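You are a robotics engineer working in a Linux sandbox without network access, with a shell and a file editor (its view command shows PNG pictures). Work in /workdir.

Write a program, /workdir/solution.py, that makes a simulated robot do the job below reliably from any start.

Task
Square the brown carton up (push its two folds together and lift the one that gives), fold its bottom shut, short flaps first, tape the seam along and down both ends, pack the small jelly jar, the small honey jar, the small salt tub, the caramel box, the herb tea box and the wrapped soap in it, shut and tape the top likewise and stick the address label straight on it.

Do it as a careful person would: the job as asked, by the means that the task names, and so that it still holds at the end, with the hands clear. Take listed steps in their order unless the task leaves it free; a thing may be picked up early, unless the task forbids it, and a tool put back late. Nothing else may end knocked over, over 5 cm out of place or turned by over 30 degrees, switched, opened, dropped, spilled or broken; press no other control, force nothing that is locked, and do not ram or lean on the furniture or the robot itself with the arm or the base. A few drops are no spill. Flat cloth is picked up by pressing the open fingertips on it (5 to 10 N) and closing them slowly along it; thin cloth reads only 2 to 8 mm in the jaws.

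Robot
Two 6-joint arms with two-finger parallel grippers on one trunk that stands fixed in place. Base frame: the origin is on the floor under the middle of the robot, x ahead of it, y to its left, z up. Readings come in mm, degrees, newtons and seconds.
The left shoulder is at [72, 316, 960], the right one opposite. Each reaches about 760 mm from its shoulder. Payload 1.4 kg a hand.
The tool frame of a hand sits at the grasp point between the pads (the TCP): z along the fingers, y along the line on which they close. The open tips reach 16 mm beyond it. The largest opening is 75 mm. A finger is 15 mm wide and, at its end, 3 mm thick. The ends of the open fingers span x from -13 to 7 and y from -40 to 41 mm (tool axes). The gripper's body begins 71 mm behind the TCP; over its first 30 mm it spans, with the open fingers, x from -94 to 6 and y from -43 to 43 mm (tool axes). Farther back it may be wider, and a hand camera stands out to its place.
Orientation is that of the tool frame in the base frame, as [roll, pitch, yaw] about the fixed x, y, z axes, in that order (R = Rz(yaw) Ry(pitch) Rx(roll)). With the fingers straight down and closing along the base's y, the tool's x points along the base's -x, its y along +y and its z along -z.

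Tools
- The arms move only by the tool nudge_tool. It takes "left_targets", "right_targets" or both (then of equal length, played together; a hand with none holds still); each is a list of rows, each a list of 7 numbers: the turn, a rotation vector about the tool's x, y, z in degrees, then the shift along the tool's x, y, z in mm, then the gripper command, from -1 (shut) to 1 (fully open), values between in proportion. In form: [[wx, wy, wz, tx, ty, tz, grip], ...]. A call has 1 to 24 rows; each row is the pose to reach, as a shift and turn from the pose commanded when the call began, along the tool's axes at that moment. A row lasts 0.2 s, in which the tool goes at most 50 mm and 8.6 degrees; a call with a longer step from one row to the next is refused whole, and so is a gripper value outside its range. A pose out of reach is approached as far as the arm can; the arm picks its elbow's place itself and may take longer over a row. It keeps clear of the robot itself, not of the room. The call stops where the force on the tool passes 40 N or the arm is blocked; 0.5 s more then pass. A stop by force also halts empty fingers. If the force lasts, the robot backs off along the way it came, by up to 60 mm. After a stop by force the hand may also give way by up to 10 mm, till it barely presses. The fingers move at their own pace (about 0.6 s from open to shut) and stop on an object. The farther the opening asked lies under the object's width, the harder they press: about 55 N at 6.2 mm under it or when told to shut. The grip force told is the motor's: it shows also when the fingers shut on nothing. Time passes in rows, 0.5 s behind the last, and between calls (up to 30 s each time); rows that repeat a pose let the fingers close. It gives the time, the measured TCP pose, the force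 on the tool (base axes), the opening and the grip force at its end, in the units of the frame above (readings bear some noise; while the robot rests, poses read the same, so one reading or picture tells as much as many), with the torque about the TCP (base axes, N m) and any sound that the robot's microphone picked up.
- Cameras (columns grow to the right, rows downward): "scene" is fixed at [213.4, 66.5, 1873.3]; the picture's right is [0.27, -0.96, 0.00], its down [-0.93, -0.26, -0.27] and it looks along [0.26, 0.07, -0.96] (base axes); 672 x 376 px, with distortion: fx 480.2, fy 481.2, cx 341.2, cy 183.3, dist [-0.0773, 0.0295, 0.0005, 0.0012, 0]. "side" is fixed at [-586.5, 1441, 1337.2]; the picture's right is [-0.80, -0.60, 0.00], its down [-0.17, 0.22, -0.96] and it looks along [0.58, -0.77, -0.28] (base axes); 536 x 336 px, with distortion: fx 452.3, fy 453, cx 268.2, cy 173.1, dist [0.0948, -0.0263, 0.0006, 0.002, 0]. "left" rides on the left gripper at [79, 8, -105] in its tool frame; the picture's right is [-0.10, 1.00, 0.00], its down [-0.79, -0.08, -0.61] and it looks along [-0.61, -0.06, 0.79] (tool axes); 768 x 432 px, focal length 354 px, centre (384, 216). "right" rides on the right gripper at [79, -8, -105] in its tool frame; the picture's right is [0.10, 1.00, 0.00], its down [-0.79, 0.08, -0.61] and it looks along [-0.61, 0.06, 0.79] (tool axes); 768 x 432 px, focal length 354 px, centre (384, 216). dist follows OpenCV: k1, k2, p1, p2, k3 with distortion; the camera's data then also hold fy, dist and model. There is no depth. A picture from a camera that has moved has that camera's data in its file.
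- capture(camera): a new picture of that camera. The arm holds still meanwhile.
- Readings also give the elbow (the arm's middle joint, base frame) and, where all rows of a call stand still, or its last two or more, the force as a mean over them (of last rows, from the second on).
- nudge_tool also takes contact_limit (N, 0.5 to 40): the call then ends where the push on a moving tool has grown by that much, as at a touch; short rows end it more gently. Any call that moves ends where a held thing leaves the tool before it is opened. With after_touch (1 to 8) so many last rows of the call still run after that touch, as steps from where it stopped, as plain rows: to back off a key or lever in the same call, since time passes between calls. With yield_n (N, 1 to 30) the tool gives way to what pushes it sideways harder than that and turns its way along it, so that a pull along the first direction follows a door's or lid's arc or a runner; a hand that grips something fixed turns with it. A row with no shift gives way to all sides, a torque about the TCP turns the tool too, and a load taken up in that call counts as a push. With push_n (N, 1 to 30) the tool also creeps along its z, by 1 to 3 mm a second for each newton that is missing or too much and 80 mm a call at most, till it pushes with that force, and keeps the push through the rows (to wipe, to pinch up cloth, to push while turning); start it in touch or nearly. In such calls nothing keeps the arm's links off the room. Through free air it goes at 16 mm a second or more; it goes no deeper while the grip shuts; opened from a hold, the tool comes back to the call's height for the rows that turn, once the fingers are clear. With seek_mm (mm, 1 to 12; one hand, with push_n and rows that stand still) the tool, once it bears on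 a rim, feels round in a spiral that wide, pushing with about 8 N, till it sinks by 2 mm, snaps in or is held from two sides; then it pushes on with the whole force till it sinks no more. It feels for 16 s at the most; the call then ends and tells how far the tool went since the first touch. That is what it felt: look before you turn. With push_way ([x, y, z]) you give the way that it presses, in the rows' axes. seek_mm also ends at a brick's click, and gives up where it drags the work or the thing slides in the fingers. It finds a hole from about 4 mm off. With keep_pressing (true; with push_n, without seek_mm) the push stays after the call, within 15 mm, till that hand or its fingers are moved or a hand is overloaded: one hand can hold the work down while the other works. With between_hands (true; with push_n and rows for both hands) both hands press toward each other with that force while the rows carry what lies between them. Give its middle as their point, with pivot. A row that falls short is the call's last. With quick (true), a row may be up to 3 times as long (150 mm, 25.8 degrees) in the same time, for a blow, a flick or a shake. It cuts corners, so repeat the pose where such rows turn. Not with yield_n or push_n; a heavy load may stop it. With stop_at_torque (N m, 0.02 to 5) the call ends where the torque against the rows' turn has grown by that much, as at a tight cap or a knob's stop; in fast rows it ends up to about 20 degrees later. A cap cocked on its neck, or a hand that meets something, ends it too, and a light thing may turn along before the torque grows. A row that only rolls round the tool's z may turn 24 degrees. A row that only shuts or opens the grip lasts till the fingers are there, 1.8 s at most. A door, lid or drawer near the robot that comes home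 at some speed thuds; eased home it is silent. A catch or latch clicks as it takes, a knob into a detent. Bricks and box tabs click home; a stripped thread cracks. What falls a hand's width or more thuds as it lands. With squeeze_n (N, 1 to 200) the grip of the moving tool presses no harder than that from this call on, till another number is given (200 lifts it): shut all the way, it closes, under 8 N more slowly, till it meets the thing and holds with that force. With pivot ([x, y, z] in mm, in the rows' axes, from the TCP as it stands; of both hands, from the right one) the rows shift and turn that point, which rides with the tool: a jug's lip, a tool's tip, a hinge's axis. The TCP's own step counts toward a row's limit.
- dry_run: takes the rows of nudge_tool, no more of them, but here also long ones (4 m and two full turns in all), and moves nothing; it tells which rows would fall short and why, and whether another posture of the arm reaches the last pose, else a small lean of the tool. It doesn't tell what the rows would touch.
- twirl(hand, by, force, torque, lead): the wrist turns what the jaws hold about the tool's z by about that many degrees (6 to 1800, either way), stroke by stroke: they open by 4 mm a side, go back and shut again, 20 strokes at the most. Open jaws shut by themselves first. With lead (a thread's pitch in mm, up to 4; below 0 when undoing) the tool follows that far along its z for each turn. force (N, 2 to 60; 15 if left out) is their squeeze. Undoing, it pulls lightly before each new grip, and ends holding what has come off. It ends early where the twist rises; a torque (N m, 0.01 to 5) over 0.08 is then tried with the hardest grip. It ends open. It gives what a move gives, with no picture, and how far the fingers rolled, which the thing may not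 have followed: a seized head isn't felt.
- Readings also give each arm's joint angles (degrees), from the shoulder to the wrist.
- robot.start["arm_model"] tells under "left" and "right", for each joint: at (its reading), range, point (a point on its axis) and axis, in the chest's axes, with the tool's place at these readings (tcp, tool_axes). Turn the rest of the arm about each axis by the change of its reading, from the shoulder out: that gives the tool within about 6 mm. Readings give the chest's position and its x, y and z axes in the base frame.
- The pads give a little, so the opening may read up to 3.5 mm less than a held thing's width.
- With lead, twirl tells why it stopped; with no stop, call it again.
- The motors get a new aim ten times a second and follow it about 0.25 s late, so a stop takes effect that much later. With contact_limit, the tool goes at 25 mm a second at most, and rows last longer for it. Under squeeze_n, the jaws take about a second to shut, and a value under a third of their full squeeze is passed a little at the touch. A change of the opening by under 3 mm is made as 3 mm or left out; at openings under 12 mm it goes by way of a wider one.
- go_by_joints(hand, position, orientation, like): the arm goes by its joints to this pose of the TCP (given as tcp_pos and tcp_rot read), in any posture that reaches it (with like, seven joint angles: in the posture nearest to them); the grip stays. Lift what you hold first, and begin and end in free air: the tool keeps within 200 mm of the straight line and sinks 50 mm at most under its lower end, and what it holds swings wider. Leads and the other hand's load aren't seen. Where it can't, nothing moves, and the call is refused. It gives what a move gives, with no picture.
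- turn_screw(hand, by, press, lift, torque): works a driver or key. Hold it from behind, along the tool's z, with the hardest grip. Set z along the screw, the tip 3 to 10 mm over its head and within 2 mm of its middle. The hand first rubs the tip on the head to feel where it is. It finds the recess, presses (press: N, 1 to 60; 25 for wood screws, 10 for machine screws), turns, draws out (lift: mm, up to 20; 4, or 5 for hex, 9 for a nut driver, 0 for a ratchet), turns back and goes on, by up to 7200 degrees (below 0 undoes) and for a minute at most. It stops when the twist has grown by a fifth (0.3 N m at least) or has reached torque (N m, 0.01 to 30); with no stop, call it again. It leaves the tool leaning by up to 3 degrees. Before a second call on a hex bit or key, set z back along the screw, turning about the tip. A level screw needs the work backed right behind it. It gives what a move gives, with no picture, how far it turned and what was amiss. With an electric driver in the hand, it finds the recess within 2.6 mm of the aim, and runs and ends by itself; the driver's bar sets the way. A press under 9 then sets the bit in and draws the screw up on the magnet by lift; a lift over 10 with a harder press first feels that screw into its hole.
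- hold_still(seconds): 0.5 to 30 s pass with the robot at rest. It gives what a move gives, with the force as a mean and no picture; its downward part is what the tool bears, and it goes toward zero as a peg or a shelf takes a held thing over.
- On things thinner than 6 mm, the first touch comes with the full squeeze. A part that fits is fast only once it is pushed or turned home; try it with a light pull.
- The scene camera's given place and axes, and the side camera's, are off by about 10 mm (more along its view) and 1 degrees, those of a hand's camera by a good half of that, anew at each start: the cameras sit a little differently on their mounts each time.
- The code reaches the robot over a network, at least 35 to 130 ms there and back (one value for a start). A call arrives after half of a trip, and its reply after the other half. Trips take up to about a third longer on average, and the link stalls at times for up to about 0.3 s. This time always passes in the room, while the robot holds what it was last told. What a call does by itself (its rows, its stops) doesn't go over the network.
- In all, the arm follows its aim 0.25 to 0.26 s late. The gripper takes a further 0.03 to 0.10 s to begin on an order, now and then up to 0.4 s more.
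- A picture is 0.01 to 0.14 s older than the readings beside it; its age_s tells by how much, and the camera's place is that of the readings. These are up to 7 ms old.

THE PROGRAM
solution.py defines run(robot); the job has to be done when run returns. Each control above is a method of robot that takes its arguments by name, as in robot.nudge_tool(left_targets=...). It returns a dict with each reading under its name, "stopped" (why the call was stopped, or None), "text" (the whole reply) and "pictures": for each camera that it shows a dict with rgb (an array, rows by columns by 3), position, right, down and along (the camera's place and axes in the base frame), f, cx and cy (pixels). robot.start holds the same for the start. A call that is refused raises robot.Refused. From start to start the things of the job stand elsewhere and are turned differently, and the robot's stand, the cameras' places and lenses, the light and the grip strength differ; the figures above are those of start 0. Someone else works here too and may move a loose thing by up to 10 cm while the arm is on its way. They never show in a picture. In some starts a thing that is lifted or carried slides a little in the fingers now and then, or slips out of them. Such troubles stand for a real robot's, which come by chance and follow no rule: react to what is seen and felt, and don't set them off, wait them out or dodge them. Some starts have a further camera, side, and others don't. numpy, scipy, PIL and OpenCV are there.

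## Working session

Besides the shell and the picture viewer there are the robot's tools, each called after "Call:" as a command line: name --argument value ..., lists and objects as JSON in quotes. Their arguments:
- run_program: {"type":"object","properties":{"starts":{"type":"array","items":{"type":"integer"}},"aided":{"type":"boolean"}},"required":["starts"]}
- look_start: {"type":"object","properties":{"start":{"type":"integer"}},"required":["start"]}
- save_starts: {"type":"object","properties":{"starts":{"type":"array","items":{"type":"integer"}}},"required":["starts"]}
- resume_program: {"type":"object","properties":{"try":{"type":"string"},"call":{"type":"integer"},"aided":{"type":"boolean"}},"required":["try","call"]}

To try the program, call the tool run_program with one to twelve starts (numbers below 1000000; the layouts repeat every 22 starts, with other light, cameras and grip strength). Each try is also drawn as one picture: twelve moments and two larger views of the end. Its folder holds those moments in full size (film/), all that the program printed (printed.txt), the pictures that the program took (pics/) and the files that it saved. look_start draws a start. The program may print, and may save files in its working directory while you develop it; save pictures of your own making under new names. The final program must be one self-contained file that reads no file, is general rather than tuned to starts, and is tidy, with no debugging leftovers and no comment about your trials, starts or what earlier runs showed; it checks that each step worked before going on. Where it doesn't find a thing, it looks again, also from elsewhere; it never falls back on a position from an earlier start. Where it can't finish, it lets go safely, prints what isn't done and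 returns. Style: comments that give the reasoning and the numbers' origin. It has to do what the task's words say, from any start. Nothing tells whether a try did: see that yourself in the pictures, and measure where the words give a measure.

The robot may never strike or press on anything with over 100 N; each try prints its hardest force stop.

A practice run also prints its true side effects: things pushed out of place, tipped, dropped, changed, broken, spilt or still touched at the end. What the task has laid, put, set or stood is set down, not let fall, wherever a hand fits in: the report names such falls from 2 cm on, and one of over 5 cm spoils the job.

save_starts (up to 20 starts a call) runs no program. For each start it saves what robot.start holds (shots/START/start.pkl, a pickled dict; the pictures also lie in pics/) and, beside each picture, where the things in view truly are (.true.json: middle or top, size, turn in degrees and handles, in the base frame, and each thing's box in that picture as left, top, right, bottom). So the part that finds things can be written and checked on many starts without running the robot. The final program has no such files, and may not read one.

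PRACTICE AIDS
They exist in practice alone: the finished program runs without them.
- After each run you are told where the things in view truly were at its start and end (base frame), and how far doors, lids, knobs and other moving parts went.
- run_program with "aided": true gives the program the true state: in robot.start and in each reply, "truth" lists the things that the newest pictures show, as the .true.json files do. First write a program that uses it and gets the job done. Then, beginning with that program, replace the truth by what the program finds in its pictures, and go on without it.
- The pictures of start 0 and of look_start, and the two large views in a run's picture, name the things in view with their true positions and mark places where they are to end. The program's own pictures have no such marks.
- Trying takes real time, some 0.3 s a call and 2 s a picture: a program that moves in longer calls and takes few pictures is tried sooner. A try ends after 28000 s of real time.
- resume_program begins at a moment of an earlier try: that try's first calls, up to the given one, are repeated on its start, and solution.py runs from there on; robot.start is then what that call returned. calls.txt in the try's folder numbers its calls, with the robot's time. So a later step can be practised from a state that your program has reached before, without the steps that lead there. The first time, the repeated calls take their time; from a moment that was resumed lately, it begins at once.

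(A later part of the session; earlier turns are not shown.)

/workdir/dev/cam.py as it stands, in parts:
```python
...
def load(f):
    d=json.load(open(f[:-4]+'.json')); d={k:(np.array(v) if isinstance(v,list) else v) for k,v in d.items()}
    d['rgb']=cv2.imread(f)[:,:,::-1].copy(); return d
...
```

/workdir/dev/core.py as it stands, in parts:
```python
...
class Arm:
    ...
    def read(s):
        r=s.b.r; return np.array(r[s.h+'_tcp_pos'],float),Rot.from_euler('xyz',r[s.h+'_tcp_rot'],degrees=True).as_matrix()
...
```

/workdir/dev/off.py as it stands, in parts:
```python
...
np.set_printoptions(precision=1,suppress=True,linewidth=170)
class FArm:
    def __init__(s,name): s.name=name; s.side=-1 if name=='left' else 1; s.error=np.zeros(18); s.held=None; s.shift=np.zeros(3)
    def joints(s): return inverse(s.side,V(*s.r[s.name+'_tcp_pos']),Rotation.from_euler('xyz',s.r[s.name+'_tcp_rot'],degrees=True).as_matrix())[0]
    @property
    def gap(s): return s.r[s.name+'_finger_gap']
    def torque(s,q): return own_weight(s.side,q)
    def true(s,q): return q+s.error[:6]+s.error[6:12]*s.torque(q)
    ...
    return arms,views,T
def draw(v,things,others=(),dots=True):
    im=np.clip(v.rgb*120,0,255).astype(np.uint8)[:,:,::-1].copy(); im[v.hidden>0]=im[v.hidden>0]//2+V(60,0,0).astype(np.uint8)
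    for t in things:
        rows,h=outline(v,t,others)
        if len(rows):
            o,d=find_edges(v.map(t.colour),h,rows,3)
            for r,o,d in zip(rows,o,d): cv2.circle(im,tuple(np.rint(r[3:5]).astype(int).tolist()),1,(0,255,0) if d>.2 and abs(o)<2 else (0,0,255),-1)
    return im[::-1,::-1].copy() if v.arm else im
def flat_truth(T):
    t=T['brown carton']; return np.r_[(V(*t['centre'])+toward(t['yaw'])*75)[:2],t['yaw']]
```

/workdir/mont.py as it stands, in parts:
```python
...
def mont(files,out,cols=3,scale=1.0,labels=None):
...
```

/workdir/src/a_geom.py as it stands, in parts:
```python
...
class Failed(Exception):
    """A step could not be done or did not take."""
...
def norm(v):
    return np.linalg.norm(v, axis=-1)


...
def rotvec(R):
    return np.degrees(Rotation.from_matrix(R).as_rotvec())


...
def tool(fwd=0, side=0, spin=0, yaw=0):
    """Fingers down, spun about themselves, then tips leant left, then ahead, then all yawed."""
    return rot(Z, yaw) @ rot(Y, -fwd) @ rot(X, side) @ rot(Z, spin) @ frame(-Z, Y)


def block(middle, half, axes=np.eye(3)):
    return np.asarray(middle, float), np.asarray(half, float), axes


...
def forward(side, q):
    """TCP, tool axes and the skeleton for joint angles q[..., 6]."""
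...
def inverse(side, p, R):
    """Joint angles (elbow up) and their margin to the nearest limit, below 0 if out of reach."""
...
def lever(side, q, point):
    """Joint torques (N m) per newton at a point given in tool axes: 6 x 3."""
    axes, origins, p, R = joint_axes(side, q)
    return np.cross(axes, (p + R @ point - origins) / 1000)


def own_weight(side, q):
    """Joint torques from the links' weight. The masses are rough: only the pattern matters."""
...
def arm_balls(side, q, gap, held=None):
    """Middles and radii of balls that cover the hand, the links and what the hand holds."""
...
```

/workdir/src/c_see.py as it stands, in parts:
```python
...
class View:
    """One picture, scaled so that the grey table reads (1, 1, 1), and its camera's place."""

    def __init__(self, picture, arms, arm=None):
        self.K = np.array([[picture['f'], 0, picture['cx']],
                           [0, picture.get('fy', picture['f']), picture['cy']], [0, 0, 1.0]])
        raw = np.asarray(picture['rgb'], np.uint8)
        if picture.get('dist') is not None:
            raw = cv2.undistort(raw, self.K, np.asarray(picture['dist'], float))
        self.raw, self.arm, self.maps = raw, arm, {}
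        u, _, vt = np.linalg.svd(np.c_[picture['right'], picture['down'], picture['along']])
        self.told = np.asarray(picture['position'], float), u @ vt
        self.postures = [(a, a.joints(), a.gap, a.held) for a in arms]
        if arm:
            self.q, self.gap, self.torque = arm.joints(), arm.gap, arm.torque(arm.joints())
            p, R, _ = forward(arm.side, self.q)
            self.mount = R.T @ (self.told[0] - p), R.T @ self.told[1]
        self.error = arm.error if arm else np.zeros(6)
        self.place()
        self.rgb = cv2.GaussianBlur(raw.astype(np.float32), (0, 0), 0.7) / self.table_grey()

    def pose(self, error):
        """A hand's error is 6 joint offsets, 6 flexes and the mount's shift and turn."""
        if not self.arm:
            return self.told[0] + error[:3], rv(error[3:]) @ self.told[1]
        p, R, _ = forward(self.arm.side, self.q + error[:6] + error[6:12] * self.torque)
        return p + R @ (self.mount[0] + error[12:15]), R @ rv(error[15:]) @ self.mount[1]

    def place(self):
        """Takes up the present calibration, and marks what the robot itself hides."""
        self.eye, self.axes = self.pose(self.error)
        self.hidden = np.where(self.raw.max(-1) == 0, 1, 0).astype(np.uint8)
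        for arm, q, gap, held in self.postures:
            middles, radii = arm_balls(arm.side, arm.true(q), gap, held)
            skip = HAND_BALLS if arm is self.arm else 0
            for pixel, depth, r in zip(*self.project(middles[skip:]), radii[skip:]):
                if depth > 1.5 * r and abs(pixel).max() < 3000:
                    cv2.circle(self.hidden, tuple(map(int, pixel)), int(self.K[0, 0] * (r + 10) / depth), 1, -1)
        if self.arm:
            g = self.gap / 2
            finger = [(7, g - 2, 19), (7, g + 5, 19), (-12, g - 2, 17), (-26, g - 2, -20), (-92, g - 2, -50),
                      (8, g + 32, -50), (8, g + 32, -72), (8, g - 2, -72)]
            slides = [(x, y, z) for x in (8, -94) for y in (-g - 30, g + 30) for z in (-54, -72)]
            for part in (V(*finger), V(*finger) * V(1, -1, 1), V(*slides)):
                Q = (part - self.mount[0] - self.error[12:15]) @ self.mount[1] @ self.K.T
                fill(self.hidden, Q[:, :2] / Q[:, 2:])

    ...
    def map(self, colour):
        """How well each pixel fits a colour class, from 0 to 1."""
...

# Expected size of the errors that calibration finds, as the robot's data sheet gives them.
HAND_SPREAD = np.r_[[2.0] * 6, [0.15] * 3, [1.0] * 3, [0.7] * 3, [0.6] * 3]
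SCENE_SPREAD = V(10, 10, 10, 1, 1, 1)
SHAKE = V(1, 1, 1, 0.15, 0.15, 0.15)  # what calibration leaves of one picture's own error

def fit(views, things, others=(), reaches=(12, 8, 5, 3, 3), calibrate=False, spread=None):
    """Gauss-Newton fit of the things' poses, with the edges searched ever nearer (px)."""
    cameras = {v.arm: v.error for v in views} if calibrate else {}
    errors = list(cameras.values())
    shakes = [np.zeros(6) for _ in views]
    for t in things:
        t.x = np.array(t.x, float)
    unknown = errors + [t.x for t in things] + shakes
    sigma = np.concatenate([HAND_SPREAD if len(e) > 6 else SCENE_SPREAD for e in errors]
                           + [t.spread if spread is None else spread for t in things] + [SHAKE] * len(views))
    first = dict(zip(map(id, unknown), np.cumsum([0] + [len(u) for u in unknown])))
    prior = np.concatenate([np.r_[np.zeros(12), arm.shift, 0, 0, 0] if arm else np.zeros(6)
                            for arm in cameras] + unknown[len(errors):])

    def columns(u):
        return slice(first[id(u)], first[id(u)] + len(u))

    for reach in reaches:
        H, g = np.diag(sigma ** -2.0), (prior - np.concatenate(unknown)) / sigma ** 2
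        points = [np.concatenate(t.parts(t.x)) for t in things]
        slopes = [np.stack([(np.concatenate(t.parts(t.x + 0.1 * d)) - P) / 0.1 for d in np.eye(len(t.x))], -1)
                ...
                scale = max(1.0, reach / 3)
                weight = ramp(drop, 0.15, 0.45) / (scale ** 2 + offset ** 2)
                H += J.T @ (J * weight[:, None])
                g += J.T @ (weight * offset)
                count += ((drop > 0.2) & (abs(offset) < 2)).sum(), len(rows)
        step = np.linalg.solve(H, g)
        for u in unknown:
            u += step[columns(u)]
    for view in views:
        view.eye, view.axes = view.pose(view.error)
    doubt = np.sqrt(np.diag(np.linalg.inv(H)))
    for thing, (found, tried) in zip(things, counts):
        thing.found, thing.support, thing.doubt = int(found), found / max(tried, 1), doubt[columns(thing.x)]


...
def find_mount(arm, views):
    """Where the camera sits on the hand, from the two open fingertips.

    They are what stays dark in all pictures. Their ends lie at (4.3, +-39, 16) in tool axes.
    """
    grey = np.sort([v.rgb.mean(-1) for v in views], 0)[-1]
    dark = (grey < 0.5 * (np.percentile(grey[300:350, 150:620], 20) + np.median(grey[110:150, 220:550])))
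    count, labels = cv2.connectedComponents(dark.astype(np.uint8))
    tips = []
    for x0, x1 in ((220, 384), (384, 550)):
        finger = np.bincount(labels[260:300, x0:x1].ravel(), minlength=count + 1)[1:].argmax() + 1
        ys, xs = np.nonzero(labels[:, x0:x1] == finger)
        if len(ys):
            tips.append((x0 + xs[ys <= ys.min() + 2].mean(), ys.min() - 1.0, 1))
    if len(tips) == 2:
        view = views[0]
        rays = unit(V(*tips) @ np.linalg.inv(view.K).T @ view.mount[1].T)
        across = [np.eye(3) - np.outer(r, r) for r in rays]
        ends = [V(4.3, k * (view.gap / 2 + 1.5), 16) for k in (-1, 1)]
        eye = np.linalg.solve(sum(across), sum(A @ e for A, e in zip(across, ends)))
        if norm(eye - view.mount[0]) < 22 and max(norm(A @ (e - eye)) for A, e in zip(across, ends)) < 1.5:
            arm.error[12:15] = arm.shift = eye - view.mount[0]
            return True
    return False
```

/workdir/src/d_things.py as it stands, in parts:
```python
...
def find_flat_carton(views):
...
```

```bash
cd /workdir
cd src; cat > b_arm.py <<'E'
# =====================================================================================
# Driving the arms. The joints are springs around their command, so a push is made by
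# commanding the deflection that it needs, and is felt as the deflection that is left.
# =====================================================================================
STIFFNESS = V(80, 80, 80, 10, 10, 10)  # N m per radian
STICTION = V(.25, .6, .55, .42, .42, .42)  # degrees that a joint stops short of its command
PLAY = V(.1, .07, .03, .05, .06, .06)  # degrees that a link trails its motor

# An arm's error against its readings: joint offsets, flex (degrees per N m), the shift and
# the tilt of its foot, the shift and the turn of its camera. Usual values and their spread:
OFFSET, FLEX, FOOT, TILT, CAM_SHIFT, CAM_TURN = (slice(0, 6), slice(6, 12), slice(12, 15), slice(15, 17),
                                                 slice(17, 20), slice(20, 23))
USUAL_ERROR = np.r_[0, -.5, .5, 0, 0, 0, [.08] * 3, [.65] * 3, 0, 0, 1, 0, -.8, [0] * 6]
ERROR_SPREAD = np.r_[.8, 1, 1, 2.3, 2, 2, [.04] * 3, [.3] * 3, 3, 3, 2, .3, .3, [5] * 3, [.5] * 3]


def opening(mm):
    """The gripper command for this gap."""
    return mm / 37.5 - 1


class Arm:
    def __init__(self, bot, name):
        self.bot, self.name, self.side = bot, name, -1 if name == 'left' else 1
        self.usual, self.spread = USUAL_ERROR.copy(), ERROR_SPREAD.copy()
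        self.error = self.usual.copy()
        # The readings are true to some mm with the hand upright over the middle of its work.
        self.home_q = inverse(self.side, V(450, -200 * self.side, 780), tool())[0]
        self.home_torque = own_weight(self.side, self.home_q)
        self.load = None  # the weight in hand (N) and its middle in tool axes
        self.held = None  # balls that cover the thing in hand
        self.grip, self.push, self.lag = 1.0, None, np.zeros(6)
        self.recalibrate()
        self.resync()

    @property
    def gap(self):
        return self.bot.reading[self.name + '_finger_gap']

    def joints(self):
        """The motors' angles, from the pose reading, which has the finer steps."""
        r = self.bot.reading
        R = Rotation.from_euler('xyz', r[self.name + '_tcp_rot'], degrees=True).as_matrix()
        return inverse(self.side, V(*r[self.name + '_tcp_pos']), R)[0]

    def foot(self, error):
        """The tilt and the shift that take the ideal arm to the real one."""
        T = rv(np.r_[error[TILT], 0])
        bent = self.home_q + error[OFFSET] + error[FLEX] * self.home_torque
        return T, forward(self.side, self.home_q)[0] + error[FOOT] - T @ forward(self.side, bent)[0]

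    def recalibrate(self):
        self.tilt, self.shift = self.foot(self.error)
        self.bias = self.error[OFFSET] + self.error[FLEX] * self.home_torque

    def resync(self):
        """After a stop, the controller's command is where the arm stands."""
        q = self.joints()
        self.push, self.lag = None, np.zeros(6)
        self.command, self.goal, self.aim = q + self.deflection(q, None), q, self.pose()

    def burden(self, q, push):
        """Joint torques from the load in hand and from the push (force, point) being made."""
        torque = np.zeros(6)
        if self.load:
            torque -= lever(self.side, q, self.load[1]) @ Z * self.load[0]
        if push is not None:
            torque -= lever(self.side, q, push[1]) @ push[0]
        return torque

    def deflection(self, q, push):
        return -np.degrees(self.burden(q, push) / STIFFNESS)

    def torque(self, q, push=None):
        return own_weight(self.side, q) + self.burden(q, push)

    def real(self, q, push=None):
        """The true pose at these motor angles."""
        p, R, _ = forward(self.side, q + self.error[OFFSET] + self.error[FLEX] * self.torque(q, push))
        return self.tilt @ p + self.shift, self.tilt @ R

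    def pose(self):
        return self.real(self.joints() - PLAY * self.lag / STICTION, self.push)

    def at(self, point):
        p, R = self.pose()
        return p + R @ point

    def reach(self, p, R):
        """Motor angles for true poses, without the change of flex, and their margin to the limits."""
        q, margin = inverse(self.side, (p - self.shift) @ self.tilt, self.tilt.T @ R)
        q = q - self.bias
        return q, np.minimum(margin, np.minimum(q - Q_LO, Q_HI - q).min(-1))

    def motors(self, p, R, push=None):
        q, margin = self.reach(p, R)
        return q - self.error[FLEX] * (self.torque(q, push) - self.home_torque), margin

    def balls(self, q=None, gap=None):
        q = self.goal if q is None else q
        middles, radii = arm_balls(self.side, q + self.bias, (self.grip + 1) * 37.5 if gap is None else gap, self.held)
        return middles @ self.tilt.T + self.shift, radii

    def felt(self, point=TIP):
        """The force that the hand exerts at this point of the tool."""
        q = self.joints()
        torque = np.radians(self.command - q - self.deflection(q, None)) * STIFFNESS
        trust = 1 / (np.radians(STICTION) * STIFFNESS)
        return np.linalg.lstsq(lever(self.side, q, point) * trust[:, None], torque * trust, rcond=None)[0]

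    def plan(self, ways, point=0 * X, step=44, turn=7.8, rows=None, by_joints=False):
        """Rows along waypoints (where `point` of the tool goes, tool axes, grip, push there).

        What a waypoint leaves out, or gives as None, stays as it was.
        """
        (p0, R0), grip, push, out = self.aim, self.grip, self.push, []
        for way in ways:
            to, R, new_grip, force = (*way, None, None, None)[:4]
            R = R0 if R is None else R
            start = p0 + R0 @ point
            to = start if to is None else to
            p, spin = to - R @ point, rotvec(R0.T @ R)
            grip = grip if new_grip is None else new_grip
            before = 0 * X if push is None else push[0]
            push = push if force is None else (force, point if point.any() else TIP)
            (qa, _), (qb, margin) = self.motors(p0, R0), self.motors(p, R)
            if margin < -8:
                raise Failed(f'the {self.name} hand cannot reach {to.round()}')
            count = rows or max(1, int(np.ceil(max(norm(to - start) / step, norm(p - p0) / step, norm(spin) / turn,
                                                   abs(qb - qa).max() / turn * by_joints))))
            for t in np.arange(1, count + 1) / count:
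                now = None if push is None else (before + (push[0] - before) * t, push[1])
                Rt = R0 @ rv(spin * t)
                q = qa + (qb - qa) * t if by_joints else self.motors(start + (to - start) * t - Rt @ point, Rt, now)[0]
                out.append((q, grip, now, (p, R)))
            p0, R0 = p, R
        return out


class Bot:
    def __init__(self, robot):
        self.robot, self.reading = robot, robot.start
        self.left, self.right = self.arms = Arm(self, 'left'), Arm(self, 'right')
        self.scene_error = np.zeros(6)
        self.heard = ''
        # The plate that carries both shoulders; the controller refuses to come near it.
        self.room = {'mount': block((42, 0, 872), (140, 430, 38))}

    def other(self, arm):
        return self.right if arm is self.left else self.left

    def call(self, name, **arguments):
        reply = getattr(self.robot, name)(**arguments)
        if 'left_tcp_pos' in reply:
            self.reading = reply
        self.heard += ' '.join(line for line in reply['text'].split('\n') if 'heard' in line)
        return reply

    def look(self, arm=None):
        """A new picture from this hand, or from the scene camera."""
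        name = arm.name if arm else 'scene'
        return View(self.call('capture', camera=name)['pictures'][name], self, arm)

    def play(self, plans, **options):
        """Plays the arms' rows together. Tells whether they ran to their end."""
        count = max(map(len, plans.values()))
        commands = {}
        for arm, plan in plans.items():
            commands[arm] = []
            for q, grip, push, aim in plan + plan[-1:] * (count - len(plan)):
                arm.lag = np.clip(arm.lag + q - arm.goal, -STICTION, STICTION)
                command = np.clip(q + arm.deflection(q, push) + arm.lag * (1 + PLAY / STICTION), Q_LO + 1.5, Q_HI - 1.5)
                command[2] = max(command[2], FORE_BEND + 16)
                commands[arm].append((command, grip))
                arm.goal, arm.grip, arm.push, arm.aim = q, grip, push, aim
        rows, last = {arm: [] for arm in plans}, {arm: arm.command for arm in plans}
        for i in range(count):
            parts = 1  # a row may go 50 mm and 8.6 degrees
            for arm in plans:
                p, R, _ = forward(arm.side, np.array([last[arm], commands[arm][i][0]]))
                parts = max(parts, int(np.ceil(max(norm(p[1] - p[0]) / 46, norm(rotvec(R[0].T @ R[1])) / 8))))
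            for arm in plans:
                q, grip = commands[arm][i]
                rows[arm] += [(last[arm] + (q - last[arm]) * j / parts, grip) for j in range(1, parts + 1)]
                last[arm] = q
        for i in range(0, len(rows[arm]), 24):
            targets = {}
            for arm in plans:
                p0, R0, _ = forward(arm.side, arm.command)
                chunk = rows[arm][i:i + 24]
                p, R, _ = forward(arm.side, np.array([q for q, _ in chunk]))
                targets[arm.name + '_targets'] = np.c_[rotvec(R0.T @ R), (p - p0) @ R0, [g for _, g in chunk]].tolist()
                arm.command = chunk[-1][0]
            reply = self.call('nudge_tool', **targets, **options)
            short = [arm for arm in plans
                     if reply['stopped'] or any(k.startswith(arm.name) and 'out of reach' in k for k in reply)]
            for arm in short:
                arm.resync()
            if short:
                return False
        return True

    def move(self, arm, to=None, R=None, grip=None, force=None, **how):
        return self.play({arm: arm.plan([(to, R, grip, force)], **how)})

    def move_both(self, left, right, **how):
        """Both hands go to their waypoints in step."""
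        ways = dict(zip(self.arms, (left, right)))
        how.setdefault('rows', max(len(arm.plan([way], **how)) for arm, way in ways.items()))
        return self.play({arm: arm.plan([way], **how) for arm, way in ways.items()})


E
python3 - <<'E'
s=open('c_see.py').read()
s=s.replace("def __init__(self, picture, arms, arm=None):","def __init__(self, picture, bot, arm=None):")
s=s.replace('''        self.postures = [(a, a.joints(), a.gap, a.held) for a in arms]
        if arm:
            self.q, self.gap, self.torque = arm.joints(), arm.gap, arm.torque(arm.joints())
            p, R, _ = forward(arm.side, self.q)
            self.mount = R.T @ (self.told[0] - p), R.T @ self.told[1]
        self.error = arm.error if arm else np.zeros(6)
''','''        self.postures = [(a, a.joints(), a.gap) for a in bot.arms]
        if arm:
            q = arm.joints()
            self.q, self.gap, self.torque = q - PLAY * arm.lag / STICTION, arm.gap, arm.torque(q, arm.push)
            p, R, _ = forward(arm.side, q)
            self.mount = R.T @ (self.told[0] - p), R.T @ self.told[1]
        self.error = arm.error if arm else bot.scene_error
''')
s=s.replace('''        """A hand's error is 6 joint offsets, 6 flexes and the mount's shift and turn."""
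''','')
s=s.replace('''        p, R, _ = forward(self.arm.side, self.q + error[:6] + error[6:12] * self.torque)
        return p + R @ (self.mount[0] + error[12:15]), R @ rv(error[15:]) @ self.mount[1]
''','''        p, R, _ = forward(self.arm.side, self.q + error[OFFSET] + error[FLEX] * self.torque)
        T, shift = self.arm.foot(error)
        return T @ (p + R @ (self.mount[0] + error[CAM_SHIFT])) + shift, T @ R @ rv(error[CAM_TURN]) @ self.mount[1]
''')
s=s.replace('''for arm, q, gap, held in self.postures:
            middles, radii = arm_balls(arm.side, arm.true(q), gap, held)''','''for arm, q, gap in self.postures:
            middles, radii = arm.balls(q, gap)''').replace("self.error[12:15]","self.error[CAM_SHIFT]")
s=s.replace('''# Expected size of the errors that calibration finds, as the robot's data sheet gives them.
HAND_SPREAD = np.r_[[2.0] * 6, [0.15] * 3, [1.0] * 3, [0.7] * 3, [0.6] * 3]
SCENE_SPREAD = V(10, 10, 10, 1, 1, 1)
''','''SCENE_SPREAD = V(8, 8, 15, 0.8, 0.8, 0.8)  # the scene camera is told to about 10 mm and 1 degree
''').replace("[HAND_SPREAD if len(e) > 6 else SCENE_SPREAD for e in errors]","[arm.spread if arm else SCENE_SPREAD for arm in cameras]")
s=s.replace('''[np.r_[np.zeros(12), arm.shift, 0, 0, 0] if arm else np.zeros(6)
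                            for arm in cameras]''','''[arm.usual if arm else np.zeros(6) for arm in cameras]''')
s=s.replace("arm.error[12:15] = arm.shift = eye - view.mount[0]","arm.error[CAM_SHIFT] = arm.usual[CAM_SHIFT] = eye - view.mount[0]\n            arm.spread[CAM_SHIFT] = 0.7")
s=s.replace('''    for view in views:
        view.eye, view.axes = view.pose(view.error)
    doubt''','''    for arm in filter(None, cameras):
        arm.recalibrate()
    for view in views:
        view.eye, view.axes = view.pose(view.error)
    doubt''')
open('c_see.py','w').write(s)
s=open('../dev/off.py').read()
i=s.index('class FArm'); j=s.index('def draw')
s=s[:i]+'''class Fake: pass
def survey(run):
    st,log=pickle.load(open(f'/workdir/runs/{run}/log.pkl','rb')); fs=[f for f in sorted(glob.glob(f'/workdir/runs/{run}/pics/*.png')) if '/000_' not in f]
    r=Fake(); r.start=st; b=Bot(r); views=[]; T={}
    for L,f in zip(log,fs):
        assert f.endswith(L['cam']+'.png'); b.reading=L['r']
        for a in b.arms: a.lag=L['lag'][a.name]
        views.append(View(dict(L['pic'],rgb=cv2.imread(f)[:,:,::-1].copy()),b,getattr(b,L['cam'],None)))
        T.update({t['name']:t for t in L['r']['truth']})
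    return b,views,T
'''+s[j:]
open('../dev/off.py','w').write(s.replace('[acd]_','[a-e]_'))
E
cd ../dev; cat > t1.py <<'E'
from off import *
E=[]
for s in sys.argv[1:]:
    t0=time.process_time(); b,views,T=survey(f'055_start{s}'); t1=time.process_time()
    print(s,[find_mount(a,[v for v in views if v.arm is a]) for a in b.arms],end='')
    for v in views: v.place()
    c=find_flat_carton(views[:3]); t2=time.process_time()
    for R in((40,30,20,12),(8,5,3,3)):
        fit(views,[c],reaches=R,calibrate=True)
        for v in views: v.place()
        print('  ',c.x[:3]-flat_truth(T),round(c.support,2),end='')
    print(' t',V(t1-t0,t2-t1,time.process_time()-t2),b.scene_error)
    E+=[a.error-a.usual for a in b.arms]
np.set_printoptions(precision=2); print(np.mean(E,0),np.std(E,0),sep='\n')
mont([draw(v,[c]) for v in views[:16]],'/workdir/v/a.png',4,.62)
E
export OMP_NUM_THREADS=1 OPENBLAS_NUM_THREADS=1; python3 t1.py 1 5 7 14 18 9
```

```text
1 [True, True]   [-0.1  2.2  0.5] 0.83   [0.2 2.1 0.6] 0.84 t [0.5 0.7 2. ] [ 3.6 -3.9  2.5 -0.8 -0.7 -0.6]
5 [True, True]   [0.6 2.5 0.3] 0.85   [0.7 2.8 0.2] 0.8 t [0.5 0.6 1.9] [ 0.8  1.  -7.4 -0.3  0.1  0.2]
7 [True, True]   [-2.8  0.9  0.8] 0.87   [-1.3  0.3  0.5] 0.87 t [0.5 0.7 1.9] [ -1.    0.9 -20.    0.1   1.1   0.8]
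14 [False, True]   [-1.5 -1.5 -0.4] 0.91   [-1.2 -1.9 -0.5] 0.91 t [0.5 0.7 2.2] [ 3.9  2.1 -7.6  0.5 -0.6  0.5]
18 [True, True]   [ 1.  -0.1  0.5] 0.9   [ 1.1 -0.2  0.5] 0.9 t [0.5 0.8 2.1] [ -4.5  -1.2 -18.   -0.1   0.1  -0.7]
9 [True, True]   [-1.1  4.4 -0.3] 0.87   [-0.9  4.  -0.3] 0.89 t [0.5 0.8 2.2] [-0.6  5.5  5.9  0.3 -0.2  0.2]
[ 0.06  0.14 -0.1   0.01  0.31  0.2   0.    0.   -0.   -0.04  0.17 -0.   -0.03 -0.05 -0.56 -0.1  -0.03 -0.49 -0.56  1.03 -0.08  0.21  0.03]
[0.43 0.31 0.47 2.13 1.76 1.48 0.   0.01 0.01 0.09 0.05 0.02 0.67 0.85 0.83 0.13 0.13 3.24 1.76 3.86 0.21 0.2  0.19]
```

```bash
cd /workdir; ls; ls src dev; wc -l src/*.py dev/*.py
```

```text
chk.py
dev
mont.py
pics
runs
shots
solution.py
src
start0
v
dev:
__pycache__
cal1.py
cal2.py
cal_start0.pkl
cal_start17.pkl
cam.py
core.py
design.py
ex.py
fl2.py
fl3.py
fl4.py
flaps.py
fold.py
id1.py
id2.py
id3.py
job.py
kin.py
lay.py
lib.py
obs55.pkl
off.py
opt.py
path.py
pnp1.py
res55.pkl
s1.py
s2.py
sil.py
sv.py
t1.py
t2.py
t3.py
t4.py
tips.py
tp.py
vw.py

src:
a_geom.py
b_arm.py
c_see.py
d_things.py
   200 src/a_geom.py
   212 src/b_arm.py
   287 src/c_see.py
    82 src/d_things.py
    36 dev/cal1.py
    25 dev/cal2.py
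    21 dev/cam.py
   152 dev/core.py
    43 dev/design.py
    45 dev/ex.py
    47 dev/fl2.py
    48 dev/fl3.py
    47 dev/fl4.py
    98 dev/flaps.py
    58 dev/fold.py
    15 dev/id1.py
    18 dev/id2.py
     8 dev/id3.py
   140 dev/job.py
    49 dev/kin.py
    28 dev/lay.py
   106 dev/lib.py
    25 dev/off.py
    90 dev/opt.py
    46 dev/path.py
    49 dev/pnp1.py
    23 dev/s1.py
    13 dev/s2.py
    19 dev/sil.py
    15 dev/sv.py
    15 dev/t1.py
    21 dev/t2.py
    31 dev/t3.py
    23 dev/t4.py
    20 dev/tips.py
    40 dev/tp.py
    19 dev/vw.py
  2214 total
```

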